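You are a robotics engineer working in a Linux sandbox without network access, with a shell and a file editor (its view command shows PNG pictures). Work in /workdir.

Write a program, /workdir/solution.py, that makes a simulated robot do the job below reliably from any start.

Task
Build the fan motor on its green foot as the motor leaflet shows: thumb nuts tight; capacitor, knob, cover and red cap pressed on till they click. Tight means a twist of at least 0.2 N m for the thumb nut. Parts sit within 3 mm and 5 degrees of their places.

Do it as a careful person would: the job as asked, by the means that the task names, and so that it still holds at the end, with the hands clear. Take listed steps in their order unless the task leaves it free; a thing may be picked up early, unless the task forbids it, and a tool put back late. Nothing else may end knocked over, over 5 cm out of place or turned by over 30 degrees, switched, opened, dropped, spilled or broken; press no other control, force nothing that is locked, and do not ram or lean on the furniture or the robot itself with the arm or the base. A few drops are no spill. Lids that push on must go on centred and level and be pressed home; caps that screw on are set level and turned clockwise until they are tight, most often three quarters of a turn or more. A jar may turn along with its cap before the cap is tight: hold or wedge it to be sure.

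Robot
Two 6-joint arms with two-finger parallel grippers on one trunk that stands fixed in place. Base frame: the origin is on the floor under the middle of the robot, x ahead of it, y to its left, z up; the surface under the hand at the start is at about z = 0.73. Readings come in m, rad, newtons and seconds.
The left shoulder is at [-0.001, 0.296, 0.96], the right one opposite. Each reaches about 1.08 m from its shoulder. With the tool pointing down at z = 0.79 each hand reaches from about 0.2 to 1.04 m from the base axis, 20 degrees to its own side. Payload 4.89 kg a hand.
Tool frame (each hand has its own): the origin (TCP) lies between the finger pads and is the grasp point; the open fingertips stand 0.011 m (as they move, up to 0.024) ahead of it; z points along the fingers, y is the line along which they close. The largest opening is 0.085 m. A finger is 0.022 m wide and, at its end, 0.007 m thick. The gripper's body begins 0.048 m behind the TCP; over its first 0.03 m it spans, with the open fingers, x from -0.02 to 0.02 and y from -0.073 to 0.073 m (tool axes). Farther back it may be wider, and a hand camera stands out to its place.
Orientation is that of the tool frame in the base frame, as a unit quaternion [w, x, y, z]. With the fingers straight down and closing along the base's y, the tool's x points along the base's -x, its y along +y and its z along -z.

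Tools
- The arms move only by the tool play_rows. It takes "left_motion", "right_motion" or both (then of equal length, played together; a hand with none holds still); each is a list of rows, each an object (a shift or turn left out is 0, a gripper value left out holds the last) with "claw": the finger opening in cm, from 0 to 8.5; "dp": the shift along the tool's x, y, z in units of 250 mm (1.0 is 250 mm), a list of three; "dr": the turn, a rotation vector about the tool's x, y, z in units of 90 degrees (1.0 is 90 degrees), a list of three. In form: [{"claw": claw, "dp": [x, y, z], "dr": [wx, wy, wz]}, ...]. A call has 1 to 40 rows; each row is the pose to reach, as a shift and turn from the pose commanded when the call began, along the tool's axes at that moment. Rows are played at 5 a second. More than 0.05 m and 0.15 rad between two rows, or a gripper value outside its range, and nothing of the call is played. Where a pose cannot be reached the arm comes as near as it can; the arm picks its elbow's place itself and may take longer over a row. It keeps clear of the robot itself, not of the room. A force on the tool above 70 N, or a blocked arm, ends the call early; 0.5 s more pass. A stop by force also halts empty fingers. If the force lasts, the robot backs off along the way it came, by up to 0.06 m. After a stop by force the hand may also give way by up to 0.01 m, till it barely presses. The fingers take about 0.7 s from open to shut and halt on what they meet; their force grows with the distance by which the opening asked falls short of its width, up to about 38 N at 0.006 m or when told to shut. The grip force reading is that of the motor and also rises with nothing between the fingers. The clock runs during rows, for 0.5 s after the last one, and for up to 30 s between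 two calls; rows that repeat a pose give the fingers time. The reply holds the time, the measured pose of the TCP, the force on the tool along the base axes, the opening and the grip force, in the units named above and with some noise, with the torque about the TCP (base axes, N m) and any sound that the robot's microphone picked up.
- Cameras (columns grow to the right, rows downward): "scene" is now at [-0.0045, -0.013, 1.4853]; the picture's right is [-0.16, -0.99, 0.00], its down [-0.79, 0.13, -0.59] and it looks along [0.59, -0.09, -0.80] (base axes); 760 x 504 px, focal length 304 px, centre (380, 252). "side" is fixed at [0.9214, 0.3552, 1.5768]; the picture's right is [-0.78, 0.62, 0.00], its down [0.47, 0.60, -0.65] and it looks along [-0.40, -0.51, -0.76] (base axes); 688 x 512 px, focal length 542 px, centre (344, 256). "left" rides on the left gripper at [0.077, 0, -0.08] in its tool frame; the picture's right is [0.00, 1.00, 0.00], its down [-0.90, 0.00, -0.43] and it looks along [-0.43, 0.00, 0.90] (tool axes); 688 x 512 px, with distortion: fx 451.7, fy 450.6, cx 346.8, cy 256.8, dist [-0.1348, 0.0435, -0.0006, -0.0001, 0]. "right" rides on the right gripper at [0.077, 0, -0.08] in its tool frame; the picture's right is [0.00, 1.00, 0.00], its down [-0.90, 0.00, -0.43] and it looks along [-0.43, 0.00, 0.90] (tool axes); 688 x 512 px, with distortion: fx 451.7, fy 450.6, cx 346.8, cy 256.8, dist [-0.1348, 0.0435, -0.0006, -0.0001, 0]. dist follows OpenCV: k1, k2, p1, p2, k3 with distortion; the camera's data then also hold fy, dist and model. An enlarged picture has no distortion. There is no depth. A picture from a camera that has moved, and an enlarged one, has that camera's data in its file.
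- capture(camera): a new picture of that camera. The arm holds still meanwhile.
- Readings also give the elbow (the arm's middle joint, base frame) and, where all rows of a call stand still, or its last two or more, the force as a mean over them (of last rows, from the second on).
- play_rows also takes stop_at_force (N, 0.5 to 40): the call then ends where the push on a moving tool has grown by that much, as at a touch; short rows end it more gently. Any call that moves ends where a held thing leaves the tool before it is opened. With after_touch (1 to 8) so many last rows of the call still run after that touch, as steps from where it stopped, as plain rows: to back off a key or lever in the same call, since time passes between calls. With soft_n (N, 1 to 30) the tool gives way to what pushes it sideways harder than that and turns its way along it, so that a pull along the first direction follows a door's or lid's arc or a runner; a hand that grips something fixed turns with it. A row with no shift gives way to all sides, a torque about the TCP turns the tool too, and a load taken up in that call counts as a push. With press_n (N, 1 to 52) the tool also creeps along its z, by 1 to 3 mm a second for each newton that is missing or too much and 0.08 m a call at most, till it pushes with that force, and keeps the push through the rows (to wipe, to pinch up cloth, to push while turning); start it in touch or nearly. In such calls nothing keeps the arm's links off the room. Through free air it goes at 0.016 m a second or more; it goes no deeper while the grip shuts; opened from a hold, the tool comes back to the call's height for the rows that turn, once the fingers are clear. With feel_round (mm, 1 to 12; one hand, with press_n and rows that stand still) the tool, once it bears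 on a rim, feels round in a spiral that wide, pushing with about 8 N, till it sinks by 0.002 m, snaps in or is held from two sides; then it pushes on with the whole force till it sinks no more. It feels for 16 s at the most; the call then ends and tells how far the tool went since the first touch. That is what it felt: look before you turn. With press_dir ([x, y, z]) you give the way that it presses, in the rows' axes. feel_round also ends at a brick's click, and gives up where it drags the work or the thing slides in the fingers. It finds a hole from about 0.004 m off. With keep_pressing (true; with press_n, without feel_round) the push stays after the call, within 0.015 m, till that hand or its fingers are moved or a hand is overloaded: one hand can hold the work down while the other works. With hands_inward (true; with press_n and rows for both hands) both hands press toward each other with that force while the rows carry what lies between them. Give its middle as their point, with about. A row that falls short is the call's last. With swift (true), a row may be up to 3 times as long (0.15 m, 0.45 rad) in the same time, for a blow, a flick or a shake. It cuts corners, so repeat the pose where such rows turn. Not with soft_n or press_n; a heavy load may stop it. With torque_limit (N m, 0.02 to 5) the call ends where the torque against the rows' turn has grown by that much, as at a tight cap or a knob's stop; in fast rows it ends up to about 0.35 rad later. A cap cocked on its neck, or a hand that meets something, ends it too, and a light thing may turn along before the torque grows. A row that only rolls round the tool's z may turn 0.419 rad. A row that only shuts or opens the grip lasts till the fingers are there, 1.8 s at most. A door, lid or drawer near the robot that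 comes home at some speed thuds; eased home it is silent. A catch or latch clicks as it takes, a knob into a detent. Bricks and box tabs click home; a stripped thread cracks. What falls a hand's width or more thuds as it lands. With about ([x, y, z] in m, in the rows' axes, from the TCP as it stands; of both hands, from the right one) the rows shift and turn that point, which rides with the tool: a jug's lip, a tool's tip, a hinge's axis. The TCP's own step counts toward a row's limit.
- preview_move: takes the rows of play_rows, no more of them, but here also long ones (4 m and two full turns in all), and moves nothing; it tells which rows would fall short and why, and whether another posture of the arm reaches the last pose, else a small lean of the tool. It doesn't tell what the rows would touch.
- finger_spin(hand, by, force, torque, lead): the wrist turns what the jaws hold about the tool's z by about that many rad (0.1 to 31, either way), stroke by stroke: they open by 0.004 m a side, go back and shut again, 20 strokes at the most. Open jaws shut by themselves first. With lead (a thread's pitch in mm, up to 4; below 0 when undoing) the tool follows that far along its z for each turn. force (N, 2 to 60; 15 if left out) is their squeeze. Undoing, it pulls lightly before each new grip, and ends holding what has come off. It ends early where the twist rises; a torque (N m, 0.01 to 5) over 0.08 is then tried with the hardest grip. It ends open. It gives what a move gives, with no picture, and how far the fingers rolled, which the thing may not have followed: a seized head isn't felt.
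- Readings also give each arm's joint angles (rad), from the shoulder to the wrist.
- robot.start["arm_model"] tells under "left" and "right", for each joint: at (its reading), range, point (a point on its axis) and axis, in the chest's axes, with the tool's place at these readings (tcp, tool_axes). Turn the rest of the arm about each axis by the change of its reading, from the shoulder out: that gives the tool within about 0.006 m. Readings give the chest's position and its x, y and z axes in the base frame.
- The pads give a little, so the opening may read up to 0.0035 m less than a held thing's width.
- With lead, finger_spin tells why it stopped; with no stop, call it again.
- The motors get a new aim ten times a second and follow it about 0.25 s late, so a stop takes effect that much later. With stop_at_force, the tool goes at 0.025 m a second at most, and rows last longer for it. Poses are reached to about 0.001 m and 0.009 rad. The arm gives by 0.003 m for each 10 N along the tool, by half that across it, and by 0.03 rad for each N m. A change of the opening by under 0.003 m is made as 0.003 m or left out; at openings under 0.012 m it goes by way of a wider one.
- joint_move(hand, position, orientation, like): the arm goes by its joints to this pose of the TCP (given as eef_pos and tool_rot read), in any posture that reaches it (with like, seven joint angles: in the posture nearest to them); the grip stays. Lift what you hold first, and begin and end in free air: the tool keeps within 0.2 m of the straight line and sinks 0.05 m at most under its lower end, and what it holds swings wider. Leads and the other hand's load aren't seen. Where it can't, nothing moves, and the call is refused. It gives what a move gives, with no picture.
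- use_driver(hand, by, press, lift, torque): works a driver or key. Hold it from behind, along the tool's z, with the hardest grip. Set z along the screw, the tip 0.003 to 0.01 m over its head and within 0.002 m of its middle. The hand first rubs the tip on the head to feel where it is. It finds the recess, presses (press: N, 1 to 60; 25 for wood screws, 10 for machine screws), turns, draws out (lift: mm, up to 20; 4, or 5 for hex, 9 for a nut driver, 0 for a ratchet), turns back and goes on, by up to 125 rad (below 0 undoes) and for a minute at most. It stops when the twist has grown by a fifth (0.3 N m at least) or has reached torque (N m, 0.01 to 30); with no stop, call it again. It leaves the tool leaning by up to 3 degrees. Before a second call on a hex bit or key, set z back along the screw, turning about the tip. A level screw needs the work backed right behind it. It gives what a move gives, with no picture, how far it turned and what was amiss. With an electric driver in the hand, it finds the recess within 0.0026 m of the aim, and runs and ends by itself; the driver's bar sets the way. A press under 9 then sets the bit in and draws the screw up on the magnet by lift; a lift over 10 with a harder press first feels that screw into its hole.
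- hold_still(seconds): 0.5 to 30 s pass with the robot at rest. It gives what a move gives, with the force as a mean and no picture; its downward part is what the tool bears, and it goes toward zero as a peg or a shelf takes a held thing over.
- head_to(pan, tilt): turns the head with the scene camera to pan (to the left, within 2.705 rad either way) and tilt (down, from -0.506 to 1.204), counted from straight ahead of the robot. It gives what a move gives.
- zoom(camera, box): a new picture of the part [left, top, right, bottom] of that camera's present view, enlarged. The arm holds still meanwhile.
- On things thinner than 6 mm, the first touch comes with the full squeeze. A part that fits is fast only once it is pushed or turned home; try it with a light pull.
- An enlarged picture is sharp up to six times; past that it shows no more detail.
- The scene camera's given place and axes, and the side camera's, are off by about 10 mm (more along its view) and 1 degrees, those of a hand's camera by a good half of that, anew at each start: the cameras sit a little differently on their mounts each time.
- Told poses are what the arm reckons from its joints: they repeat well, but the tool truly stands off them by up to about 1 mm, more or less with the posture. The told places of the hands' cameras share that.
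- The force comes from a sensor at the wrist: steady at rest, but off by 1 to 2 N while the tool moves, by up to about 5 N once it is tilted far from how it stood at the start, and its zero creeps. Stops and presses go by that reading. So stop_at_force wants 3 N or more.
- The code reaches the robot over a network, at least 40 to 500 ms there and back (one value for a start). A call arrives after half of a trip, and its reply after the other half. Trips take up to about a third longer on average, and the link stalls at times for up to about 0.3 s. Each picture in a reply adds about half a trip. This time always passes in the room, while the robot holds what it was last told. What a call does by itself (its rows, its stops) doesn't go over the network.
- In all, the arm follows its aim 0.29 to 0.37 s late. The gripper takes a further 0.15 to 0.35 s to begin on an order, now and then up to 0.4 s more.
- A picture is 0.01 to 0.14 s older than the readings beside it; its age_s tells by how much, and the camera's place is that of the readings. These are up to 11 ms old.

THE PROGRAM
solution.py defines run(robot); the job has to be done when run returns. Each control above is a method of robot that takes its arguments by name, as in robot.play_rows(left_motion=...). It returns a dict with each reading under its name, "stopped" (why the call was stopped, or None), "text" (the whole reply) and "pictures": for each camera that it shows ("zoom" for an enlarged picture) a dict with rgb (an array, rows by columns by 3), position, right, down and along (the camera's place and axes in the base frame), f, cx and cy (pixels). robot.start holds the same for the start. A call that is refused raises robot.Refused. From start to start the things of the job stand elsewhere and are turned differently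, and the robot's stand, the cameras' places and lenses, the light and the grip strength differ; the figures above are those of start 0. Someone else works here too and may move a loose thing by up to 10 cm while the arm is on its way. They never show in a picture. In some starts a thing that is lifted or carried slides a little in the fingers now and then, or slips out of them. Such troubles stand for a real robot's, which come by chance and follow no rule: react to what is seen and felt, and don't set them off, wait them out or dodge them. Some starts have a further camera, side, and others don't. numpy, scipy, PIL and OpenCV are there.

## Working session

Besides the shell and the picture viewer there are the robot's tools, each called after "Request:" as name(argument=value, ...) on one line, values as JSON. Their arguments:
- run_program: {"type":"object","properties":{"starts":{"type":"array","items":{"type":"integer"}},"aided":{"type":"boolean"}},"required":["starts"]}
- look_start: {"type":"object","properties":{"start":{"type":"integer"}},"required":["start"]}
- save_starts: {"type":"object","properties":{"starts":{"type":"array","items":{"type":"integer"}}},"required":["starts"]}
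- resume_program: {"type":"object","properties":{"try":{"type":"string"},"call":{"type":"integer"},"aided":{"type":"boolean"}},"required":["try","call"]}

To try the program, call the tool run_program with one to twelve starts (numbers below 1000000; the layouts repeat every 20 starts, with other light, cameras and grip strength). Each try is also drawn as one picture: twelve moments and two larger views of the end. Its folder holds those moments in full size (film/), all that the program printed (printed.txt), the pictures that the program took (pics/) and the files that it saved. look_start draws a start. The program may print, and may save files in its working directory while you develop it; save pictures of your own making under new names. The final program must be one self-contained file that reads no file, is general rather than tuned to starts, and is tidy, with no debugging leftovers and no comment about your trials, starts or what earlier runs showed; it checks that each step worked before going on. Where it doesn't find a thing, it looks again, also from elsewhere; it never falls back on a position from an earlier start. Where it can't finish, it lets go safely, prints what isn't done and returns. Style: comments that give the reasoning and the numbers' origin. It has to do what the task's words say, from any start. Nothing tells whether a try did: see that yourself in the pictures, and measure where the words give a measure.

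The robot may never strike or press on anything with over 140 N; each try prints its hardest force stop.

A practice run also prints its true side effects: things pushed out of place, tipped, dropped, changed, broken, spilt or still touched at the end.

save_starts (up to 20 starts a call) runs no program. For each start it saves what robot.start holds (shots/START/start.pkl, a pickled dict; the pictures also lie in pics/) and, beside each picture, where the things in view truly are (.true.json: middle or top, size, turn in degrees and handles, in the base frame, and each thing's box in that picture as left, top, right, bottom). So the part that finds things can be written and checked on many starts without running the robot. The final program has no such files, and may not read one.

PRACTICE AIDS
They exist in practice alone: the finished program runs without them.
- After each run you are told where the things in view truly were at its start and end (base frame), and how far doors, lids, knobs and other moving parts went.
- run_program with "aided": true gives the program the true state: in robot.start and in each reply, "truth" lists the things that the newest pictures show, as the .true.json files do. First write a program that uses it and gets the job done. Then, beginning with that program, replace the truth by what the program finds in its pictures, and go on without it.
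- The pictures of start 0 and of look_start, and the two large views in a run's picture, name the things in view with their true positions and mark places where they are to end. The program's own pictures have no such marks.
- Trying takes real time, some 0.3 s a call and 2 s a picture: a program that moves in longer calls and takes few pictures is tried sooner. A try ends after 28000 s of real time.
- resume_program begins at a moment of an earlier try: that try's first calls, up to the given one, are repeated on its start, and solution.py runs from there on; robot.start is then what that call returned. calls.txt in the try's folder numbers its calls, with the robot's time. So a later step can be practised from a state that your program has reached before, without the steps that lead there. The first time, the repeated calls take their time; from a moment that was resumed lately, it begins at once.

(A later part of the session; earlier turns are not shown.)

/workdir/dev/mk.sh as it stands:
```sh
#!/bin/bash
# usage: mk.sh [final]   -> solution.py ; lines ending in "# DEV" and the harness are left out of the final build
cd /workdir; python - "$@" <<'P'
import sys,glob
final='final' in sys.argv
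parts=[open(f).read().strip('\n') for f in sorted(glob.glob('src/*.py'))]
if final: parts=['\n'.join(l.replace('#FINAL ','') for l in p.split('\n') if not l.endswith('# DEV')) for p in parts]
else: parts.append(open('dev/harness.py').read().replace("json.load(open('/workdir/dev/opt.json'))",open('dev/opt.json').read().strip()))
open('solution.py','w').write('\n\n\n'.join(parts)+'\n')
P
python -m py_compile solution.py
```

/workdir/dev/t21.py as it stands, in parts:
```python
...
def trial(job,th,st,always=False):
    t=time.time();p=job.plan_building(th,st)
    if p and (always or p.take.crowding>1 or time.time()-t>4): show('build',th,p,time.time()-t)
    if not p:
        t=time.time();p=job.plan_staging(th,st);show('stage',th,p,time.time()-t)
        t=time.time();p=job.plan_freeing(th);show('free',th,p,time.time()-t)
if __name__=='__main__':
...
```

```bash
cd /workdir; cat src/30_parts* src/60_bench*
```

```text
# ---------------------------------------------------------------------------------------------
# The kit, as measured in close pictures. Each part's frame has its origin under the part's axis
# and z up as it is built in. The foot's origin is under the motor's axis, with -y toward the knob.
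# ---------------------------------------------------------------------------------------------

TABLE = 730.
DIAGONALS = [heading(PI / 4 + k * PI / 2)[:2] for k in range(4)]
STUDS = [46.85 * d for d in DIAGONALS]
RING, SPINDLE, FRAME = (28, -74.2), (28.1, -122.4), (-26.25, -98.3)
PLATE, PLATE_MIDDLE, STUD_TOP = 16., Pose((0, -44.55, 0)), 113.4


def foot_shape():
    shape = Shape(2.).box(109.8, 199.6, .5, PLATE, PLATE_MIDDLE.p[:2], rounding=4.)
    for at in STUDS:
        shape.tube(6.97, PLATE, 25, at=at, bottom=0).tube(2.75, 25, 96.4, at=at, top=None, bottom=None)
        shape.tube(2.95, 96.4, STUD_TOP, at=at, top=1.2, bottom=0, trust=2.)
    shape.tube(16.5, PLATE, 27.8, 12.75, RING, bottom=0, mouth=.8)
    shape.tube(9, PLATE, 21, at=SPINDLE, bottom=0).tube(2.9, 21, 33.7, at=SPINDLE, top=1., bottom=0)
    for side in (-1, 1):
        shape.box(2.9, 37.2, PLATE, 21.8, FRAME + vec(side * 11.1, 0), along=(1,))
        shape.box(25.1, 2.9, PLATE, 21.8, FRAME + vec(0, side * 20.05))
    return shape


def shield_shape(height, spokes):
    """The ring, ears and spokes that both end shields have."""
    shape = Shape().tube(42, 0, height, 38.6)
    for k, d in enumerate(DIAGONALS):
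        shape.tube(7.2, 0, height, 3.55, STUDS[k])
        shape.box(19, 10, *spokes, 29.5 * d, PI / 4 + k * PI / 2, along=(0,))
    return shape


def stator_shape():
    shape = Shape().tube(40.6, 11.5, 29.6, 22.8)
    shape.tube(36.7, 27, 41.3, 25.3, top=3.5, mouth=3.5, bottom=None, trust=.5)
    shape.tube(36.7, 0, 14, 25.3, top=None, mouth=3.5, bottom=3.5, trust=.5)
    for at in STUDS:
        shape.tube(7.1, 11.5, 29.6, 3.65, at)
    return shape


def rotor_shape():
    # The bright shaft's sides are faint, and any straight edge looks like them.
    shape = Shape().tube(5.9, 50.6, 118, top=None, bottom=None, trust=.4).tube(5.9, 118, 125, top=1.5, bottom=None)
    shape.tube(21.76, 28, 44.8).tube(20, 44.8, 48.3, 13, bottom=None).tube(20, 24.5, 28, 13, top=None, mouth=None)
    shape.tube(8.6, 44.8, 50.6, bottom=None).tube(8.6, 19.3, 28, top=None, trust=.3)
    return shape.tube(5.9, 0, 19.3, top=None, bottom=1.)


def bearing_shape():
    shape = Shape(1.).tube(15.94, 0, 10, 6.47)
    for r in (13.06, 9.34):
        shape.circle(r, 10).circle(r, 0, up=-1)
    return shape


def terminal_shape():
    shape = Shape(1.).box(36.2, 18.1, 0, 15.5, rounding=.6)
    for at in itertools.product((-12, 0, 12), (-4.5, 4.5)):
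        shape.circle(2.67, 15.8, at)
    return shape


def cover_shape():
    shape = Shape(1.).solid(Pose((0, 0, 19)), (24.7, 15.7, 1.8))
    for a in (-1, 1):
        shape.solid(Pose((0, a * 14.35, 10.6)), (24.7, 1.35, 10.2)).solid(Pose((a * 23.35, 0, 10.6)), (1.35, 15.7, 10.2))
        shape.line(vec(-22, a * 13, 0), vec(22, a * 13, 0), -a * Y, -Z)
        shape.line(vec(a * 22, -13, 0), vec(a * 22, 13, 0), -a * X, -Z)
        for b in (-1, 1):
            shape.line(vec(22.45 * a, 13.4 * b, 0), vec(22.45 * a, 13.4 * b, 20), a * X, b * Y, 2.9)
            z, r = (20.1, 1.1) if b > 0 else (.2, .2)
            shape.line(vec(-23, a * (16.3 - r), z), vec(23, a * (16.3 - r), z), a * Y, b * Z, r)
            shape.line(vec(a * (25.35 - r), -14, z), vec(a * (25.35 - r), 14, z), a * X, b * Z, r)
    return shape


def nut_shape():
    return Shape(1.).tube(12.35, 5.1, 14, 3.45).tube(7.05, 0, 5.1, 3.45, top=None, bottom=1., trust=.6)


def knob_shape():
    return Shape(1.).tube(12.2, 0, 13.1, top=.2).tube(11.8, 11, 15, top=1.8, bottom=None).circle(3.5, 0, up=-1)


def capacitor_shape():
    shape = Shape(1.).tube(12.55, 0, 52.2, top=2., bottom=2.).circle(10.3, 52.2)
    return shape.circle(12.55, 24.2, out=1, up=0).circle(12.55, 40, out=1, up=0)


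def cap_shape():
    return Shape(1.).tube(11.05, 0, 12, top=2.4).circle(6.2, 0, up=-1)


def fan_shape():
    shape = Shape().tube(13, 0, 20, 6.1, trust=2.)
    # Half of a twisted blade's outline: out from the axis, across, and up from its middle.
    half = vec((12, 5, 5.3), (40, 18.7, 5.8), (50.8, 18.8, 4.6), (59.7, 9.3, 2))
    corners = np.vstack([half * [1, -1, -1], [60.4, 0, 0], half[::-1]])
    for k in range(5):
        blade = upright((0, 0, 10.3), k * 2 * PI / 5)
        for a, b in zip(blade(corners), blade(corners[1:])):
            shape.line(a, b, Z, Z, trust=.5).line(a, b, -Z, -Z, trust=.5)
        for out, length, width, pitch in ((17, 4, 7, .65), (27, 6, 10, .42), (44, 11, 14, .27)):
            shape.solid(blade @ Pose((out, 0, 0), rot(X * pitch)), (length, width, .3))
    return shape


class Kind:
    """A kind of part and how it can be held.

    colour: its mean shades (see shades) less those of the table's wood.
    width, band: the width that the fingers shut on, and between which heights it has it.
    tips: heights on the part for the fingertips, the best first.
    period: the turn about its axis after which it is the same again, 0 if it is round.
    sides: the directions, counted from its y, along which the fingers may shut.
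    room: the gap between each open finger and the part.
    plain: it is the same upside down.
    shows: the share of its edges that pictures show (see support); dark and rounded parts show fewer.
    pinch: radius, height and thickness of another place that flat fingers can take: a ring's wall, the rotor's core.
    """

    def __init__(self, name, shape, colour, width, band, tips, period=0., sides=turns(24), room=5., plain=False,
                 shows=.68, pinch=None):
        self.name, self.shape, self.colour = name, shape, vec(*colour)
        self.width, self.band, self.tips = width, band, tips
        self.period, self.sides, self.plain, self.shows, self.pinch = period, sides, plain, shows, pinch
        self.wide = min(width + 2 * room, 85)
        self.skin = shape.skin()
        self.height = self.skin[:, 2].max()
        self.girth = abs(self.skin[:, 1]).max()
        self.middle = vec(0, 0, self.height / 2)
        self.radius = float(np.linalg.norm(self.skin - self.middle, axis=1).max())
        self.flip = Pose(2 * self.middle, rot(X * PI))
        inner = np.random.default_rng(0).uniform(self.skin.min(0), self.skin.max(0), (4000, 3))
        self.core = inner[shape.distances(inner) < -.8][:80]

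    def turn_between(self, a, b):
        """The angle between two poses, leaving out turns after which the part looks the same."""
        b = b @ self.flip if self.plain and a.axis @ b.axis < 0 else b
        return angle_between(a.axis, b.axis) + (abs(wrap((a.inv() @ b).yaw, self.period)) if self.period else 0)

    def bottom(self, pose):
        return pose(self.skin)[:, 2].min()


FOOT = foot_shape()
FOOT_SKIN = FOOT.skin()
BOARD_SIZE = 249, 211.5, 10
BOARD = Shape(3.).box(*BOARD_SIZE[:2], 0, BOARD_SIZE[2])
# The shields are as wide as the open hand, so they are taken by their hubs.
BLACK = Kind('black end shield', shield_shape(24, (0, 5)).tube(20.45, 5, 10, 16.5, mouth=.8, bottom=None)
             .tube(20.45, 0, 5, 7, top=.2), (-.82, -.04, -.12), 40.9, (0, 10), (3,), PI / 2, turns(4), 1.6, shows=.55,
             pinch=(39.5, 15, 5.))
# The silver shield's boss is held best across eight flats.
SILVER = Kind('silver end shield', shield_shape(32, (29, 32)).tube(20.56, 21, 32, 7, mouth=None)
              .tube(12.9, 32, 42, 6.9, bottom=None), (-.31, -.06, -.15), 25.8, (32, 42), (33.5,), PI / 2,
              turns(8) + PI / 8, pinch=(39.5, 18, 5.))
STATOR = Kind('stator', stator_shape(), (-.51, .08, .02), 81.2, (11.5, 29.6), (15, 20), PI / 2, turns(4), 1.9, True,
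              shows=.49, pinch=(30.3, 22, 20.6))
ROTOR = Kind('rotor', rotor_shape(), (-.32, -.05, -.13), 11.8, (58, 125), (68, 80, 92), room=7., shows=.58,
             pinch=(0, 36.4, 43.5))
BEARING = Kind('bearing', bearing_shape(), (-.13, .03, -.08), 31.9, (0, 10), (2.5, 5.5), plain=True, shows=.74)
SLEEVE = Kind('sleeve', Shape(1.).tube(9.8, 0, 10.5, 6.55), (-.34, .07, .28), 19.6, (0, 10.5), (3, 5.5), plain=True)
NUT = Kind('thumb nut', nut_shape(), (-.34, .07, .32), 24.5, (5.1, 14), (6,), shows=.65)
KNOB = Kind('knob', knob_shape(), (-.58, -.04, -.12), 24.4, (0, 13), (3, 6))
CAPACITOR = Kind('capacitor', capacitor_shape(), (.09, -.11, -.24), 25.1, (18, 50), (26, 33), shows=.78)
TERMINAL = Kind('terminal block', terminal_shape(), (.25, -.06, -.11), 18.1, (0, 15.5), (8,), PI, turns(2), shows=.72)
COVER = Kind('cover', cover_shape(), (-.22, .07, .46), 32.6, (0, 20), (8, 13), PI, turns(2), shows=.78)
COLLAR = Kind('collar', Shape(1.).tube(15.1, 0, 7.6, 6.37), (.31, -.08, -.19), 30.2, (0, 7.6), (2,), plain=True,
              shows=.74)
FAN = Kind('fan', fan_shape(), (-.07, -.38, -.54), 26, (15.6, 20), (16,), 2 * PI / 5, plain=True)
CAP = Kind('red cap', cap_shape(), (-.24, .39, .13), 22.1, (0, 9.6), (2.5,))
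LONG = ROTOR, CAPACITOR


class Step:
    """One part to build in.

    seat: its place in the foot's frame. entry: how far above that it first meets its mate, which
    is the foot or a part built in before. inside: how far above its seat it is past all that it
    can catch on; from there it drops, clicks or is screwed home.
    """

    def __init__(self, kind, z, entry, mate=None, at=(0, 0), yaw=0., finish=None, inside=5.):
        self.kind, self.seat, self.entry = kind, upright((*at, z), yaw), entry - z
        self.inside = {'click': self.entry - .8, 'screw': 8.}.get(finish, min(inside, self.entry - 2.5))
        self.mate, self.finish, self.thing = mate, finish, None


TIGHT = .2
SHAFT_TOP = 147.
# The leaflet's order. Each height is the sum of the parts underneath. The nuts go on crosswise.
STEPS = [
    Step(BLACK, 25.6, STUD_TOP),
    Step(BEARING, 31.2, 35.6, BLACK),
    Step(STATOR, 38.1, STUD_TOP - 11.5),
    Step(ROTOR, 22., 51., STATOR),
    Step(SLEEVE, 74., SHAFT_TOP, ROTOR),
    Step(BEARING, 84.3, SHAFT_TOP, ROTOR),
    Step(SILVER, 67.8, SHAFT_TOP - 21, ROTOR, inside=3.5),
    *(Step(NUT, 100., STUD_TOP, at=STUDS[k], finish='screw') for k in (0, 2, 1, 3)),
    Step(KNOB, 21., 33.7, at=SPINDLE, finish='click'),
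    Step(CAPACITOR, PLATE, 27.8, at=RING, finish='click'),
    Step(TERMINAL, PLATE, 21.8, at=FRAME, yaw=PI / 2),
    Step(COVER, PLATE, 32., at=FRAME, yaw=PI / 2, finish='click'),
    Step(COLLAR, 110., SHAFT_TOP, ROTOR),
    Step(FAN, 118., SHAFT_TOP, ROTOR, yaw=-PI / 2),
    Step(CAP, 138., SHAFT_TOP, ROTOR, finish='click'),
]
# ---------------------------------------------------------------------------------------------
# What is where on the bench
# ---------------------------------------------------------------------------------------------

def spread_evenly(points, spacing):
    """One point of each cube of that size."""
    return points[np.unique(np.floor(points / spacing).astype(int) @ [1, 10 ** 4, 10 ** 8], return_index=True)[1]]


def at_rest(kind, pose):
    """A measured pose, made exactly level, flat or on the table where it is so within its error."""
    if kind.plain and pose.axis[2] < 0:
        pose = pose @ kind.flip
    for axis, error in ((Z, .05), (-Z, .05), (unit(pose.axis * [1, 1, 0] + 1e-9), .15)):
        if angle_between(pose.axis, axis) < error:
            pose = pose.turned(shortest_turn(pose.axis, axis), pose(kind.middle))
    if not kind.period and abs(pose.axis[2]) < .999:
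        # A round part that leans is given a level y, along which the fingers can shut.
        pose = pose.spun(math.atan2(pose.R[2, 1], pose.R[2, 0]))
    height = kind.bottom(pose) - TABLE
    return pose.shifted(-Z * height * (height < 2.5))


class Thing:
    def __init__(self, kind, pose):
        self.kind, self.pose, self.built = kind, pose, False
        # Whether close pictures have shown how it lies, the tool's orientations that have failed on it,
        # and where the fingers' ends were when something was in their way.
        self.examined, self.failures, self.snags = False, [], []

    @property
    def middle(self):
        return self.pose(self.kind.middle)


class Bench:
    """The foot, the parts, points on the wooden board, and points on whatever else stands on the table."""

    def __init__(self):
        self.foot, self.things, self.board, self.clutter = None, [], np.zeros((0, 3)), np.zeros((0, 3))
        # Where parts have been seen, where parts have been set down, and where a kind was looked for in vain.
        self.sites, self.used, self.searched = [], [], []

    def blockers(self, near, without=None, reach=110.):
        """The shapes that may hide something at a point."""
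        return [(FOOT, self.foot)] * (without is not FOOT and norm(self.foot.p - near) < 160 + reach) + [
            (thing.kind.shape, thing.pose) for thing in self.things
            if thing is not without and norm(thing.middle - near) < thing.kind.radius + reach]

    def taken(self, kind, pose, share=.15):
        """Whether a part there would be at the robot's stand, or over that share of it within known things."""
        core, inside = pose(kind.core), False
        if pose(kind.skin)[:, 0].min() < STAND:
            return True
        for shape, where in self.blockers(pose(kind.middle), reach=kind.radius):
            inside = inside | (shape.distances(where.inv()(core)) < 0)
        return np.mean(inside) > share

    def loose(self, kind):
        return [thing for thing in self.things if thing.kind is kind and not thing.built]

    def add(self, kind, pose):
        """Enters a part, and takes the points that it accounts for out of the clutter."""
        thing = Thing(kind, pose)
        self.things.append(thing)
        self.sites.append(thing.middle)
        self.forget(pose(kind.skin))
        return thing

    def forget(self, skin):
        """Takes the clutter away from over and round a thing: its edges lend their height to the table beside it."""
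        middle = skin.mean(0)
        footprint = np.vstack([middle + (skin - middle) * share for share in (1, .6, .25)])
        near = cKDTree(footprint[:, :2]).query(self.clutter[:, :2], distance_upper_bound=9.)[0] < 9
        self.clutter = self.clutter[~near | (self.clutter[:, 2] > skin[:, 2].max() + 30)]

    def map_clutter(self, survey):
        """Replaces the clutter within a survey by what it shows there besides the known things."""
        low, high = survey.grid.low + 10, survey.grid.low + survey.step * vec(*survey.grid.size) - 10
        outside = np.any((self.clutter[:, :2] < low) | (self.clutter[:, :2] > high), 1)
        self.clutter = spread_evenly(np.vstack([self.clutter[outside], survey.relief()]), 2.5)
        board = None if len(self.board) else find_board(self.clutter, survey.views)
        if board:
            self.board = board(np.array([point for point in BOARD.skin() if point[2] > 1]))
        # The board's walls and shadow reach out 12 mm from its edge in the maps.
        beside = cKDTree(self.board[:, :2]).query(self.clutter[:, :2], distance_upper_bound=12.)[0] < 12
        self.clutter = self.clutter[~beside | (self.clutter[:, 2] > TABLE + BOARD_SIZE[2] + 5)]
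        for skin in self.skins():
            self.forget(skin)
        self.drop_specks()

    def drop_specks(self):
        """Patches of under 30 points are chance matches; the smallest part gives more."""
        pairs = cKDTree(self.clutter).query_pairs(5., output_type='ndarray')
        links = coo_matrix((np.ones(len(pairs)), pairs.T), (len(self.clutter),) * 2)
        patch = connected_components(links, directed=False)[1]
        self.clutter = self.clutter[np.bincount(patch)[patch] >= 30]

    def identify(self, survey, wanted):
        """Enters those of the wanted parts that a survey shows beyond doubt, and gives the others."""
        wanted = list(wanted)
        # A small part's outline can be found within a large part, so the large ones come first.
        for large in (True, False):
            kinds = [kind for kind in dict.fromkeys(wanted) if (kind.radius > 35) == large]
            found = [(merit, kind, pose) for kind in kinds for merit, pose in survey.candidates(kind, USUAL, self, 12)]
            for merit, kind, pose in sorted(found, key=first, reverse=True):
                if kind in wanted and merit > .75 and not self.taken(kind, pose):
                    self.add(kind, at_rest(kind, pose))
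                    self.things[-1].merit = merit  # DEV
                    wanted.remove(kind)
        self.drop_specks()
        return wanted

    def skins(self, without=None):
        foot = [self.foot(FOOT_SKIN)] if self.foot else []
        return foot + [thing.pose(thing.kind.skin) for thing in self.things if thing is not without]

    def cloud(self, without=None):
        return np.vstack([self.clutter, self.board, *self.skins(without)])

    def surroundings(self, near, floor, without):
        """Points above a floor that a hand at a point could touch: on known things, nearest first; on the clutter;
        and under the clutter's edges, where there mostly are walls."""
        board, clutter = (points[points[:, 2] > floor] for points in (self.board, self.clutter))
        cloud = np.vstack([board, *self.skins(without)])
        close = np.linalg.norm(cloud - near, axis=1) < 70
        known = np.vstack([spread_evenly(cloud[close], 2.), spread_evenly(cloud[~close], 6.)])
        edges = spread_evenly(clutter[np.linalg.norm((clutter - near)[:, :2], axis=1) < 150], 5.)
        walls = np.vstack([edges - Z * depth for depth in range(10, 150, 5)])
        walls = spread_evenly(walls[walls[:, 2] > floor + 5], 5.)
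        return known[np.argsort(np.linalg.norm(known - near, axis=1))], clutter, walls

    def fall(self, skin):
        """How far a thing can fall before it meets something, by the points of its skin."""
        cloud = self.cloud()
        gap = cKDTree(skin[:, :2]).query(cloud[:, :2], distance_upper_bound=6.)[0]
        return skin[:, 2].min() - cloud[(gap < 6) & (cloud[:, 2] < skin[:, 2].min() + 3), 2].max(initial=TABLE)

    def skyline(self):
        """A function that tells how far points must be raised to pass over all that is within 20 mm of them."""
        def cells(points):
            return tuple(np.clip((points[:, :2] + [500, 1000]) / 5, 0, 399).astype(int).T)

        cloud, heights = self.cloud(), np.full((400, 400), TABLE, np.float32)
        np.maximum.at(heights, cells(cloud), cloud[:, 2])
        heights = cv2.dilate(heights, cv2.getStructuringElement(cv2.MORPH_ELLIPSE, (9, 9)))
        return lambda points: float(np.max(heights[cells(points)] - points[:, 2]))

    def free_spots(self, kind, without, count=5):
        """Empty places near the foot, among those where parts have stood: the table is known to be there."""
        spots = np.mgrid[300:850:10., -600:450:10.].reshape(2, -1).T
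        spots = spots[Delaunay(np.array(self.sites)[:, :2]).find_simplex(spots) >= 0]
        taken = np.vstack([self.cloud(without), *self.used])
        gap = cKDTree(spread_evenly(taken * [1, 1, 0], 4.)[:, :2]).query(spots)[0]
        score = np.minimum(gap, kind.radius + 50) - .08 * np.linalg.norm(spots - self.foot.p[:2], axis=1)
        found = []
        for _ in range(count):
            found.append(vec(*spots[score.argmax()], TABLE))
            score[np.linalg.norm(spots - found[-1][:2], axis=1) < 70] = -np.inf
        return found

    def assembly(self):
        back = self.foot.inv()
        return Assembly([(FOOT, Pose())] + [(thing.kind.shape, back @ thing.pose) for thing in self.things if thing.built])

    def move_foot(self, foot):
        for thing in self.things:
            if thing.built:
                thing.pose = foot @ self.foot.inv() @ thing.pose
        self.foot = foot


def calibrate(views, foot, mount, reaches):
    """Fits the foot's place and the error of a hand camera's mount to views from several sides.

    Each view may also shift a little by itself, as the arm stands off its told pose. The pads
    don't share in that, so they tie the camera to the real fingers.
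    """
    start, shifts = foot, np.zeros((len(views), 3))
    # The foot stands level on the table; a mount is off by about 6 mm and 0.6 degrees.
    prior = np.diag(1 / np.square([30, 30, .5, 1e-4, 1e-4, .3] + [6] * 3 + [.012] * 3 + [.4] * shifts.size))
    for reach in reaches:
        rows, misses, weights = [], [], []
        for i, view in enumerate(views):
            targets = [(FOOT, foot, shifts[i])] + [(PADS, view.tool, 0)] * (reach <= 2 and view.opening > 84)
            for shape, pose, shift in targets[::-1]:
                camera = view.camera = (view.told @ mount).shifted(shift)
                found = view.match(shape, pose, reach, every=1 + (reach > 2))
                if found:
                    points, directions, miss, weight, quality = found
                    J = np.zeros((len(points), len(prior)))
                    J[:, 6:12] = np.hstack([-directions @ camera.R, np.cross(camera.p - points, directions) @ camera.R])
                    if shape is FOOT:
                        J[:, :6] = np.hstack([directions, np.cross(points - foot.p, directions)])
                        J[:, 12 + 3 * i:15 + 3 * i] = -directions
                    rows.append(J)
                    misses.append(miss)
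                    weights.append(weight * quality)
        pull = np.concatenate([vec(*start.p[:2], TABLE) - foot.p, rotvec(start.R @ foot.R.T),
                               -mount.p, -rotvec(mount.R), -shifts.ravel()])
        step = robust_solve(np.vstack(rows), np.concatenate(misses), np.concatenate(weights), reach, prior, pull)
        foot = foot.turned(step[3:6], foot.p).shifted(step[:3])
        mount = mount @ Pose(step[6:9], rot(step[9:12]))
        shifts += step[12:].reshape(-1, 3)
    return foot, mount
```

```bash
cd /workdir; echo '{"setbacks":7}' > dev/opt.json; sed -i 's/job.plan_freeing(th)/job.plan_staging(th,st,False)/' dev/t21.py; cat dev/t29.py dev/t35.py dev/t41.py; ls runs | tail -25 | tr '\n' ' '
```

```text
# whole-job planning on state_0 of runs:  t29.py RUN.START ...
import sys;sys.path.insert(0,'dev')
from t21 import *
for a in sys.argv[1:]:
    r,s=a.split('.');b=bench_of(G,'runs/%03d_start%s/state_0.pkl'%(int(r),s));job=job_of(b);print(a);T=time.time()
    for st in STEPS:
        loose=sorted(b.loose(st.kind),key=lambda t:norm(t.middle-b.foot.p))
        if not loose: continue
        th=loose[0];t=time.time();p,once=job.plan_next(th,st)
        if not once or p.take.crowding>.9 or p.put.crowding>1 or time.time()-t>6: show('build' if once else 'stage',th,p,time.time()-t)
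        th.pose=b.foot@st.seat;th.built=True
    print('   total %.0f s'%(time.time()-T),flush=True)
import sys;sys.path.insert(0,'dev')
from t28 import *
ims=[]
for d,i in [('023_start31',3),('023_start32',3)]:
    b=bench_of(G,f'runs/{d}/state_{i}.pkl');job=job_of(b);k=STEPS[i].kind;th=min(b.loose(k),key=lambda t:t.middle[1])
    T=time.time();p,once=job.plan_next(th,STEPS[i]);show(str(once),th,p,time.time()-T)
    t=p.take;pts=t.tool(hand_shape(round(t.hold.wide)).skin(3));ims.append(top(b,th.middle,[pts[pts[:,2]<775]],R=120))
    print('    spare',hand_gaps(t.tool,t.hold.wide,t.known).min(),'hits',np.clip(.4-hand_gaps(t.tool,t.hold.wide,t.clutter)/10,0,1).sum(),'walls',np.sum(hand_gaps(t.tool,t.hold.wide,t.walls)<1))
sheet(ims,'t',2)
import sys;sys.path.insert(0,'dev')
from t21 import *
b=bench_of(G,'runs/024_start21/state_6.pkl');job=job_of(b);th=b.loose(SILVER)[0];th.pose=at_rest(SILVER,Pose(*pickle.load(open('/tmp/q21.pkl','rb'))));th.examined=True
T=time.time();p,once=job.plan_next(th,STEPS[6]);show(str(once),th,p,time.time()-T)
print(p.take.hold.pose.p,p.put.frame.p,p.put.frame.tilt)
022_start7 022_start8 023_start20 023_start22 023_start23 023_start26 023_start30 023_start31 023_start32 023_start34 023_start37 023_start39 024_start21 024_start24 024_start25 024_start27 024_start28 024_start29 024_start33 024_start51 024_start52 024_start57 025_start21 026_start21 027_start21 
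```

```bash
cd /workdir; cat src/50_arm*; cat dev/harness.py
```

```text
# ---------------------------------------------------------------------------------------------
# The hands and arms
# ---------------------------------------------------------------------------------------------

DOWN = np.diag([-1., 1, -1])
CAMERA = Pose((77, 0, -80), np.column_stack([Y, vec(-.9026, 0, -.4305), vec(-.4305, 0, .9026)]))


def fingertip(opening):
    """How far the tips are ahead of the TCP: the fingers swing on links of 57.15 mm."""
    return math.sqrt(57.15 ** 2 - (opening / 2 - 5.4) ** 2) - 32.45


@functools.lru_cache(None)
def hand_shape(opening, body=True):
    """The fingers in the tool's frame at an opening in whole mm; with body, also palm, camera and wrist."""
    shape, tip, pad = Shape(), fingertip(opening), opening / 2
    for side in (-1, 1):
        shape.solid(Pose((0, side * (pad + 3.4), tip - 19)), (11, 3.4, 19))
        shape.solid(Pose((0, side * (pad + 10), tip - 24)), (11, 3.4, 18.6))
        # The joints of the linkage: two on the finger, the knuckle, and one on the body.
        inner, outer = vec(0, pad + 7.8, tip - 44.7), vec(0, pad + 25.7, tip - 51.2)
        knuckle = vec(0, 62 - .1 * (85 - opening) * (1 - opening / 42), -92 + .3 * (85 - opening))
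        for a, b, wide in ((inner, outer, 14), (outer, knuckle, 14), (inner, vec(0, 12.7, -76.6), 19.5)):
            a, b = a * [1, side, 1], b * [1, side, 1]
            shape.solid(Pose((a + b) / 2, rot(shortest_turn(Z, unit(a - b)))), (wide, 6, norm(a - b) / 2 + 4))
    if not body:
        return shape
    shape.solid(Pose((0, 0, -55)), (20, 22, 7)).solid(Pose((0, 0, -77)), (20, 50, 15))
    shape.solid(Pose((-45, 0, -100)), (12, 18, 20)).solid(Pose((62, 0, -106)), (25, 10, 12))
    shape.solid(CAMERA @ Pose((0, 0, -17)), (22, 17, 16))
    return shape.tube(39, -190, -84, top=None, bottom=None).tube(55, -320, -190, top=None, bottom=None)


@functools.lru_cache(None)
def hand_skin(opening):
    return hand_shape(opening).skin(20)


def pad_faces():
    """The grey sides of the wide open pads, which the hand's camera always has in view."""
    shape = Shape(1.)
    for side in (-1, 1):
        corners = vec((10.8, 44.2, 7.3), (10.8, 49.3, 7.3), (10.8, 49.3, -26.9), (10.8, 44.2, -26.9)) * [1, side, 1]
        for a, b in zip(corners, np.roll(corners, 1, 0)):
            shape.line(a, b, X, X)
    return shape


PADS = pad_faces()


# The robot's stand reaches out to x = 163 at z = 800.
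STAND = 163


def in_sight(point, tool):
    """The robot's stand hides the table's edge from a camera over it."""
    eye = tool(CAMERA.p)
    return np.interp(800, (point[2], max(eye[2], point[2] + 1)), (point[0], eye[0])) > STAND + 17


def told_camera(shot):
    u, _, vt = np.linalg.svd(np.column_stack([shot['right'], shot['down'], shot['along']]))
    return Pose(1000 * np.asarray(shot['position']), u @ vt)


def lean_and_yaw(R):
    """Splits a tool's orientation into a lean from straight down and a turn about the vertical."""
    lean = shortest_turn(Z, -R[:, 2])
    return lean, Pose(R=R @ DOWN).yaw


class Arm:
    """One arm with its gripper and camera.

    aim is the commanded pose and pose the measured one. Both are shifted by bias, which makes
    the two arms agree on where the foot is. mount is the error of the camera's told place.
    load is the part in the fingers, hold the way it was taken, and held its pose in the tool's frame.
    """

    def __init__(self, robot, side):
        self.robot, self.side, self.sign = robot, side, 1 if side == 'left' else -1
        self.base, self.rest = vec(60, 420 * self.sign, 960), Pose((420, 520 * self.sign, 1150), DOWN)
        self.bias, self.mount, self.wood = np.zeros(3), Pose(), None
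        self.load, self.hold, self.held, self.clicks = None, None, None, 0
        self.read(robot.start)
        self.aim = self.pose
        shot = robot.start['pictures'][side]
        self.lens, self.focal = self.pose.inv() @ told_camera(shot), shot['f']

    def read(self, reply):
        w, x, y, z = reply[self.side + '_tool_rot']
        self.pose = Pose(1000 * vec(*reply[self.side + '_eef_pos']) + self.bias,
                         Rotation.from_quat([x, y, z, w]).as_matrix())
        self.force = vec(*reply[self.side + '_wrist_force'])
        self.torque = vec(*reply[self.side + '_torque'])
        self.opening = min(1000 * reply[self.side + '_grip_width'], 85)
        self.stopped, self.text = reply.get('stopped'), reply.get('text', '')
        self.clicks += any(line.startswith('heard') and ('snap' in line or 'click' in line)
                           for line in self.text.splitlines())

    def has_load(self):
        """The pads give by up to 3.5 mm; fingers that stand narrower or wider have lost their hold."""
        return max(self.hold.width - 6, 1) < self.opening < self.hold.width + 3

    def finger_ends(self):
        y, z = self.opening / 2 + 3.5, fingertip(self.opening)
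        return self.pose(vec(*((x, side * y, z) for x in (-9, 0, 9) for side in (-1, 1))))

    def wrist(self, tool):
        """The middles of the wrist's two joints and the forearm's end, with sizes from the arm's model."""
        last = tool.p - 242 * tool.axis
        out = (last - self.base) * [1, 1, 0]
        # The wrist stands 134 mm beside the upright plane in which the arm bends.
        side = heading(math.atan2(out[1], out[0]) + self.sign * math.asin(134 / max(norm(out), 134)) + PI / 2)
        middle = last - 100 * unit(np.cross(tool.axis, side))
        return np.array([last, middle, middle + 127 * self.sign * side])

    def twist(self, tool):
        """The last joint's angle, which can't pass 3.05 rad either way."""
        last, middle, _ = self.wrist(tool)
        x, y, _ = (last - middle) @ tool.R
        return math.atan2(-y, -x)

    def strain(self, tool):
        """How awkward a pose is for the arm; infinite where it is too far, too near or too twisted."""
        last, _, end = self.wrist(tool)
        stretch, twist = norm(end - self.base), self.twist(tool)
        # Upper arm and forearm are 817 mm together; within 275 mm the hand meets the shoulder.
        if stretch > 808 or norm((last - self.base)[:2]) < 275 or abs(twist) > 2.85:
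            return math.inf
        return .05 * twist ** 2 + (max(abs(stretch - 520) - 130, 0) / 200) ** 2

    def path(self, start, goal, stride=45., swing=.13):
        """Poses along a straight line, turning the way that keeps the last joint in its range."""
        (lean0, yaw0), (lean1, yaw1) = lean_and_yaw(start.R), lean_and_yaw(goal.R)
        turn = self.twist(goal) - self.twist(start)
        turn += wrap(yaw1 - yaw0 - turn)
        n = math.ceil(max(norm(goal.p - start.p) / stride, math.hypot(norm(lean1 - lean0), turn) / swing, 1))
        return [Pose(start.p + t * (goal.p - start.p),
                     rot(lean0 + t * (lean1 - lean0)) @ rot(Z * (yaw0 + t * turn)) @ DOWN)
                for t in np.arange(1, n + 1) / n]

    def route(self, goals, **pace):
        return [pose for a, b in zip([self.aim, *goals], goals) for pose in self.path(a, b, **pace)]

    def rows(self, poses):
        rows, last = [], vec(0, 0, 0)
        for step in (self.aim.inv() @ pose for pose in poses):
            # Past half a turn, a turn goes on the way that it was going.
            turn = rotvec(step.R)
            last = min((turn, turn - 2 * PI * unit(turn)), key=lambda either: norm(either - last))
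            rows.append({'dp': (step.p / 250).tolist(), 'dr': (last / (PI / 2)).tolist()})
        return rows

    def reaches(self, goals):
        rows = self.rows(self.route(goals[:-2:1 + len(goals) // 20] + goals[-2:], stride=400., swing=1.))
        return 'fall short' not in self.robot.preview_move(**{self.side + '_motion': rows})['text']

    def play(self, poses, opening=None, **options):
        """Plays the poses, in as many calls as they need; False if it was stopped or fell short."""
        while poses:
            # A row's turn counts from the call's start, so a call stays under half a turn.
            part = list(itertools.takewhile(lambda pose: norm(rotvec(self.aim.R.T @ pose.R)) < 2.9, poses[:40]))
            poses, rows = poses[len(part):], self.rows(part)
            if opening is not None:
                rows = [{**row, 'claw': float(np.clip(opening, 0, 85)) / 10} for row in rows]
            self.read(self.robot.play_rows(**{self.side + '_motion': rows}, **options))
            if 'out of reach' in self.text or 'now the measured' in self.text:
                self.aim = self.pose
                return False
            if self.stopped:
                # The commanded pose stays on the rows' line, as far along as the tool got.
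                way = [self.aim, *(pose for a, b in zip([self.aim, *part], part) for pose in self.path(a, b, .2, .003))]
                self.aim = min(way, key=lambda pose: norm(pose.p - self.pose.p) + 30 * norm(pose.R - self.pose.R))
                return False
            self.aim = part[-1]
        return True

    def move(self, *goals, opening=None, rest=1, stride=45., swing=.13, **options):
        poses = self.route(goals, stride=stride, swing=swing)
        return self.play(poses + poses[-1:] * rest, opening, **options)

    def recheck_aim(self):
        """A stop leaves some doubt about the commanded pose; in free air it is nearly the measured one."""
        if norm(self.aim.p - self.pose.p) > 3 or norm(rotvec(self.aim.R.T @ self.pose.R)) > .015:
            log('AIM off', self.side, self.aim.p - self.pose.p, rotvec(self.aim.R @ self.pose.R.T) * 1000)  # DEV
            self.aim = self.pose

    def toward(self, goal):
        """The aim that makes the measured pose come to goal, if its error stays as it is."""
        return Pose(self.aim.p + goal.p - self.pose.p, goal.R @ self.pose.R.T @ self.aim.R)

    def feel(self, goal, force=6.):
        """Moves slowly to a pose; False if the hand met something on the way."""
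        return self.move(self.toward(goal), stop_at_force=force)

    def roll(self, angle, sink=0., rest=0, **options):
        """Turns the hand clockwise, seen from behind, while it sinks along its fingers."""
        n = math.ceil(abs(angle) / .4 + 1e-6)
        poses = [self.aim.spun(t * angle).backed(-t * sink) for t in np.arange(1, n + 1) / n]
        return self.play(poses + poses[-1:] * rest, **options)

    def grip(self, opening):
        self.play([self.aim] * 2, opening)

    def look(self, at=None, radius=None):
        """A picture; enlarged to a ball about a point, if one is given."""
        size = vec(688, 512)
        low, high = 0 * size, size
        if at is not None:
            local = (self.pose @ self.lens @ self.mount).inv()(at)
            depth = max(local[2], 30)
            slope = local[:2] / depth
            half = np.clip(self.focal * radius / depth / size[1], 1 / 12, .5) * size
            # The box is given in the raw picture, which has barrel distortion.
            middle = np.clip(size / 2 + self.focal * slope * (1 - .12 * min(slope @ slope, 1)), half, size - half)
            low, high = middle - half, middle + half
        shot = self.robot.zoom(camera=self.side, box=[int(v) for v in (*low, *high)])['pictures']['zoom']
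        view = View(shot['rgb'], None, shot['f'], (shot['cx'] - .5, shot['cy'] - .5), arm=self)
        view.told, view.opening = told_camera(shot), self.opening
        self.place(view)
        self.pose = view.tool
        return view

    def place(self, view):
        """Sets a view's camera and the fingers in it, by what is now known of the arm's errors."""
        told = view.told.shifted(self.bias)
        view.camera, view.tool = told @ self.mount, told @ self.lens.inv()
        view.blockers = [(hand_shape(round(view.opening), False), view.tool)]
# ---- development harness ----
import pickle, time, os, json, traceback
np.set_printoptions(precision=2, suppress=True, linewidth=200)
LOG = open('log.txt', 'w')
T0 = time.time()
def log(*a): print(*a, file=LOG, flush=True)
def pz(P): return f'{P.p} lean {np.degrees(shortest_turn(Z, P.axis if P.axis[2] > -.3 else -P.axis))[:2]} yaw {math.degrees(P.yaw if P.axis[2] > -.3 else lean_and_yaw(P.R)[1]):.1f}'
class Proxy:
    def __init__(s, robot, n=0): s.robot = robot; s.start = robot.start; s.Refused = robot.Refused; s.n = n; s.t = 0
    def __getattr__(s, name):
        def call(**kw):
            t = time.time(); s.n += 1
            if t - T0 > OPT.get('cap', 4500): raise RuntimeError('dev cap')
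            r = getattr(s.robot, name)(**kw)
            s.t = r.get('time_s', s.t)
            opts = {k: v for k, v in kw.items() if not k.endswith('_motion')}
            line = f'#{s.n} [{time.time()-T0:.0f}s +{time.time()-t:.1f}] {name} {opts if name not in ("zoom",) else kw["camera"]}'
            for h in ('left', 'right'):
                if (h + '_motion' in kw or kw.get('hand') == h) and h + '_eef_pos' in r:
                    m = kw.get(h + '_motion', [{}])
                    line += f' {h[0].upper()} n={len(m)} claw={m[-1].get("claw", -1):.2f} t={r["time_s"]} p={np.array(r[h+"_eef_pos"])*1000} f={r[h+"_wrist_force"]} tq={r[h+"_torque"]} w={r[h+"_grip_width"]*1000:.1f} g={r[h+"_grasp_force"]}'
            if name not in ('zoom', 'capture'):
                extra = [l for l in r['text'].split('\n') if l and not l.startswith(('left_', 'right_', 'time_s', 'chest', 'head', 'left joints', 'right joints'))]
                if name == 'preview_move' and 'fall short' not in r['text']: extra = ['ok']
                if extra: line += '\n       ' + ' | '.join(extra)[:420]
            if name != 'preview_move' or 'fall short' in r['text']: log(line)
            return r
        return call
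NDBG = [0]
def dbg(name, view, items, blockers=()):
    im = view.rgb.copy(); cols = [(0,255,0),(255,0,255),(0,255,255),(255,0,0),(0,0,255)]
    for k, (sh, po) in enumerate(items):
        for u, v in view.edges(sh, po, blockers)[1]: cv2.circle(im, (int(round(u*8)), int(round(v*8))), 6, cols[k % 5], -1, cv2.LINE_AA, 3)
    NDBG[0] += 1
    cv2.putText(im, f'{NDBG[0]} {name}', (5, 20), 0, .6, (255, 255, 255), 2)
    os.makedirs('dbg', exist_ok=True); cv2.imwrite(f'dbg/{NDBG[0]:03d}_{name.replace(" ", "_")}.jpg', im[..., ::-1])
    def nm(sh): return [(nm(a), plain(b)) for a, b in sh.parts] if isinstance(sh, Assembly) else 'FOOT' if sh is FOOT else next(k.name for k in KINDS_BY_NAME.values() if k.shape is sh)
    if not name.startswith('examine'):
        os.makedirs('dbgv', exist_ok=True); v = view
        pickle.dump(dict(png=cv2.imencode('.png', v.rgb)[1], camera=plain(v.camera), tool=plain(v.tool), opening=v.opening, f=v.f, centre=v.centre, wood=v.arm.wood,
                         items=[(nm(a), plain(b)) for a, b in items], blockers=[(nm(a), plain(b)) for a, b in blockers]), open(f'dbgv/{NDBG[0]:03d}_{name.replace(" ", "_")}.pkl', 'wb'))
KINDS_BY_NAME = {k.name: k for k in globals().values() if isinstance(k, Kind)}
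def plain(P): return (P.p, P.R)
OPT = json.load(open('/workdir/dev/opt.json'))
def save_state(job, tag):
    b = job.bench
    st = dict(n=job.robot.n, foot=plain(b.foot), clutter=b.clutter.astype(np.float32), board=b.board.astype(np.float32), sites=b.sites, used=b.used,
              things=[(t.kind.name, plain(t.pose), t.built, t.examined) for t in b.things],
              steps=[b.things.index(s.thing) if s.thing else None for s in STEPS],
              arms=[(plain(a.mount), plain(a.aim), a.bias, a.wood, a.lens.p, a.lens.R, a.focal) for a in job.arms])
    json.dump(dict(t=job.robot.t, p=job.arms[0].pose.p.tolist()), open(f'state_{tag}.json', 'w'))
def load_state(job, path):
    st = pickle.load(open(path, 'rb')); b = job.bench; job.robot.n = st['n']
    b.foot = Pose(*st['foot']); b.clutter = st['clutter'].astype(float); b.board = st.get('board', b.board).astype(float); b.things = []; b.sites = st['sites']; b.used = st['used']
    for name, P, built, ex in st['things']:
        t = Thing(KINDS_BY_NAME[name], Pose(*P)); t.built = built; t.examined = ex; b.things.append(t)
    for s, i in zip(STEPS, st['steps']): s.thing = None if i is None else b.things[i]
    for a, (m, aim, bias, wood, lp, lR, f) in zip(job.arms, st['arms']):
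        a.mount = Pose(*m); a.aim = Pose(*aim); a.bias = bias; a.wood = wood; a.lens = Pose(lp, lR); a.focal = f; a.pose = a.pose.shifted(bias); a.recheck_aim()
def dev_job(robot):
    proxy = Proxy(robot)
    if robot.start['time_s'] > 1:
        proxy.start = dict(robot.start); proxy.start['pictures'] = pickle.load(open('/workdir/shots/0/start.pkl', 'rb'))['pictures']
    job = Job(proxy)
    if robot.start['time_s'] > 1: load_state(job, '/workdir/runs/' + OPT['resume'])
    return job
NDUMP = [0]
def dump_views(views, name):
    NDUMP[0] += 1; os.makedirs('views', exist_ok=True); log(f'dump {NDUMP[0]} {name}')
    pickle.dump([dict(png=cv2.imencode('.png', v.rgb)[1], camera=plain(v.camera), tool=plain(v.tool), opening=v.opening, f=v.f, centre=v.centre, wood=v.arm.wood) for v in views], open(f'views/{NDUMP[0]}_{name}.pkl', 'wb'))
def log_plan(what, thing, plan):
    h = plan.take.hold; lean = math.degrees(math.atan2(-h.pose.axis[0], -h.pose.axis[2]))
    log(f'PLAN {what} {thing.kind.name} {plan.arm.side} lean {lean:.0f} width {h.width:.1f} cost {h.cost:.2f} tip {h.pose(Z * fingertip(h.width))[2]:.1f} crowd {plan.take.crowding:.2f} {plan.put.crowding:.2f} doubt {plan.take.doubt:.1f}\n    take', pz(plan.take.tool), '\n    put', pz(plan.put.tool))
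```

```bash
cd /workdir; (timeout 500 python dev/t29.py 24.51 24.52 24.57 24.21 24.24 > /tmp/a.txt 2>&1 &) ; timeout 500 python dev/t29.py 24.25 24.27 24.28 24.29 24.33 > /tmp/b.txt 2>&1; sleep 20; cut -c1-170 /tmp/a.txt /tmp/b.txt
```

```text
24.51
   build bearing [697.9 -46.  735. ] 0 right lean -0 w 32 cost 0.1 low 5.5 tilts 0 0 crowd 0.00 1.55 1.8s
   stage rotor [777.9  49.7 751.7] 90 right lean 111 w 44 cost 1.6 low 6.5 tilts 24 24 crowd 1.07 0.00 25.8s
   stage capacitor [ 676.2 -476.5  742.6] 90 right lean 90 w 25 cost 0.7 low 4.5 tilts 0 0 crowd 0.04 0.00 4.8s
   total 41 s
24.52
   build bearing [ 323.5 -118.6  735. ] 0 left lean -0 w 32 cost 0.1 low 5.5 tilts 0 0 crowd 0.00 1.55 1.3s
   stage rotor [509.   89.1 751.7] 90 left lean 90 w 44 cost 1.6 low 6.9 tilts 14 14 crowd 0.27 0.00 9.0s
   stage capacitor [ 546.4 -466.7  749. ] 107 right lean 107 w 25 cost 1.5 low 4.8 tilts 0 17 crowd 0.00 0.00 9.6s
   build terminal block [ 401.3 -124.3  737.5] 0 right lean -0 w 18 cost 0.0 low 7.8 tilts 0 0 crowd 1.27 0.61 0.3s
   total 28 s
24.57
   build bearing [445.5 -22.4 735. ] 0 left lean -0 w 32 cost 0.1 low 5.5 tilts 0 0 crowd 0.00 1.55 1.5s
   stage capacitor [ 542.1 -333.2  742.6] 90 right lean 90 w 52 cost 0.5 low 4.5 tilts 0 0 crowd 0.00 0.00 2.8s
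   stage cover [ 399.8 -254.2  745.2] 12 left lean -0 w 33 cost 0.1 low 15.1 tilts 12 0 crowd 0.33 0.00 0.8s
   total 14 s
24.21
   build bearing [281.9 -35.8 735. ] 0 left lean -0 w 32 cost 0.1 low 5.5 tilts 0 0 crowd 0.00 1.55 1.6s
24.25
   build bearing [703.4 -20.2 735. ] 0 right lean -0 w 32 cost 0.1 low 5.5 tilts 0 0 crowd 0.00 1.55 1.6s
   total 10 s
24.27
   stage bearing [ 591.7 -188.6  743.8] 39 right lean -0 w 32 cost 0.1 low 3.9 tilts 39 0 crowd 0.38 0.00 2.4s
   stage NO PLAN knob [538.7 -83.8 753.8] 5 10.7s
   stage capacitor [653.  -65.7 742.6] 90 left lean 90 w 52 cost 0.8 low 4.5 tilts 0 0 crowd 0.14 0.00 4.8s
   total 26 s
24.28
   build bearing [ 354.9 -152.5  745.3] 0 left lean -0 w 32 cost 0.1 low 15.9 tilts 0 0 crowd 0.00 1.55 1.4s
   build capacitor [ 542.5 -280.4  748. ] 76 left lean 56 w 25 cost 1.1 low 12.9 tilts 20 56 crowd 1.85 0.00 3.6s
   total 16 s
24.29
   build bearing [ 428.7 -274.   735. ] 0 left lean -0 w 32 cost 0.1 low 5.5 tilts 0 0 crowd 0.00 1.55 1.6s
   stage thumb nut [ 620.6 -183.1  740.5] 48 right lean -17 w 24 cost 0.3 low 3.8 tilts 31 17 crowd 0.22 0.00 1.2s
   build capacitor [ 452.1 -157.9  742.6] 90 left lean 46 w 25 cost 0.8 low 1.5 tilts 44 46 crowd 1.01 0.00 0.4s
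   stage cover [ 476.5 -420.4  745.9] 14 right lean -0 w 33 cost 0.0 low 10.5 tilts 14 0 crowd 0.00 0.00 0.4s
   total 11 s
24.33
   build bearing [ 671.6 -207.   745.2] 0 right lean -0 w 32 cost 0.1 low 15.7 tilts 0 0 crowd 0.00 1.55 1.4s
   stage capacitor [ 722.9 -338.3  742.6] 90 right lean 70 w 25 cost 1.0 low 3.0 tilts 20 20 crowd 0.93 0.00 7.4s
   build terminal block [476.1 -70.4 737.5] 0 right lean -0 w 18 cost 0.0 low 7.8 tilts 0 0 crowd 1.64 0.61 0.8s
   stage fan [755.6 297.  740. ] 0 left lean 17 w 26 cost 0.3 low 13.8 tilts 17 17 crowd 0.00 0.00 3.3s
   total 22 s
```

```bash
cd /workdir; sleep 30; tail -n +14 /tmp/a.txt | cut -c1-170; for s in 51 52 57 27 33; do echo == $s; grep -h "^PLAN stage\|^PLAN build capac\|^PLAN build rotor" runs/024_start$s/log.txt | cut -c1-130; done
```

```text
   stage capacitor [ 542.1 -333.2  742.6] 90 right lean 90 w 52 cost 0.5 low 4.5 tilts 0 0 crowd 0.00 0.00 2.8s
   stage cover [ 399.8 -254.2  745.2] 12 left lean -0 w 33 cost 0.1 low 15.1 tilts 12 0 crowd 0.33 0.00 0.8s
   total 14 s
24.21
   build bearing [281.9 -35.8 735. ] 0 left lean -0 w 32 cost 0.1 low 5.5 tilts 0 0 crowd 0.00 1.55 1.6s
   stage thumb nut [340.2 -79.5 742.4] 90 right lean -46 w 24 cost 0.8 low 1.5 tilts 44 46 crowd 0.70 0.00 20.3s
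   stage capacitor [ 241.9 -306.2  742.6] 90 left lean 109 w 25 cost 1.2 low 1.5 tilts 19 19 crowd 0.15 0.00 0.7s
   stage terminal block [ 538.5 -222.5  743.4] 19 right lean -0 w 18 cost 0.0 low 7.7 tilts 19 0 crowd 1.14 0.00 2.2s
   total 32 s
24.24
   build bearing [514.   36.1 735. ] 0 left lean -0 w 32 cost 0.1 low 5.5 tilts 0 0 crowd 0.00 1.55 1.6s
   total 8 s
== 51
PLAN stage rotor right lean 111 width 43.5 cost 1.58 tip 38.1 crowd 1.07 0.00 doubt 0.0
PLAN stage rotor left lean 90 width 11.8 cost 1.97 tip 65.5 crowd 0.51 0.00 doubt 0.0
PLAN stage rotor left lean 90 width 11.8 cost 1.97 tip 65.5 crowd 0.66 0.00 doubt 0.0
PLAN stage rotor left lean 90 width 11.8 cost 3.71 tip 127.5 crowd 0.20 0.00 doubt 0.0
PLAN stage rotor right lean 90 width 11.8 cost 2.30 tip 122.5 crowd 0.00 0.00 doubt 0.0
PLAN build rotor left lean -36 width 11.8 cost 0.62 tip 72.6 crowd 0.00 0.00 doubt 0.0
PLAN stage capacitor right lean 90 width 25.1 cost 0.74 tip 34.0 crowd 0.04 0.00 doubt 0.0
PLAN build capacitor right lean -36 width 25.1 cost 0.62 tip 27.5 crowd 0.00 0.00 doubt 0.0
== 52
PLAN stage rotor right lean 90 width 43.5 cost 1.59 tip 31.4 crowd 0.27 0.00 doubt 0.0
PLAN build rotor left lean -56 width 11.8 cost 0.98 tip 75.1 crowd 0.00 0.18 doubt 0.0
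PLAN stage capacitor right lean 107 width 25.1 cost 1.45 tip 54.6 crowd 0.01 0.00 doubt 0.0
PLAN build capacitor left lean -56 width 25.1 cost 0.98 tip 33.3 crowd 0.00 0.00 doubt 0.0
== 57
PLAN build rotor left lean -0 width 11.8 cost 0.00 tip 68.0 crowd 0.00 0.00 doubt 0.0
PLAN stage capacitor right lean 90 width 52.2 cost 0.50 tip 26.1 crowd 0.00 0.00 doubt 0.0
PLAN build capacitor right lean -46 width 25.1 cost 0.80 tip 29.5 crowd 0.00 0.00 doubt 0.0
PLAN stage cover left lean -0 width 32.6 cost 0.15 tip 13.0 crowd 0.44 0.00 doubt 0.0
PLAN stage red cap right lean 180 width 22.1 cost 0.60 tip 10.5 crowd 0.00 0.00 doubt 0.1
== 27
PLAN stage bearing left lean -0 width 31.9 cost 0.15 tip 5.5 crowd 0.09 0.00 doubt 0.0
PLAN build rotor right lean -0 width 11.8 cost 0.00 tip 68.0 crowd 0.00 0.00 doubt 0.0
PLAN stage knob right lean 39 width 24.4 cost 2.69 tip 14.4 crowd 3.22 0.00 doubt 0.0
PLAN stage knob right lean 39 width 24.4 cost 2.69 tip 14.4 crowd 2.10 0.00 doubt 0.0
PLAN stage knob right lean 31 width 24.4 cost 2.69 tip 14.4 crowd 3.11 0.00 doubt 0.0
PLAN stage knob right lean 39 width 24.4 cost 2.69 tip 14.4 crowd 2.64 0.00 doubt 0.0
== 33
PLAN build rotor left lean -56 width 11.8 cost 1.13 tip 87.1 crowd 0.41 0.00 doubt 0.0
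PLAN stage capacitor right lean 70 width 25.1 cost 0.98 tip 13.1 crowd 0.93 0.00 doubt 0.0
PLAN build capacitor left lean 46 width 25.1 cost 0.80 tip 29.5 crowd 0.00 0.00 doubt 0.0
PLAN stage fan left lean -17 width 26.0 cost 0.30 tip 17.0 crowd 0.00 0.00 doubt 0.0
```

```bash
cd /workdir; cat dev/opt.json; dev/mk.sh; grep -n "^OPT" solution.py; cp -r src dev/src_ctx9a; df -h /workdir | tail -1
```

```text
{"setbacks":7}
2527:OPT = {"setbacks":7}
/dev/vda        252G   13G   70G  15% /
```

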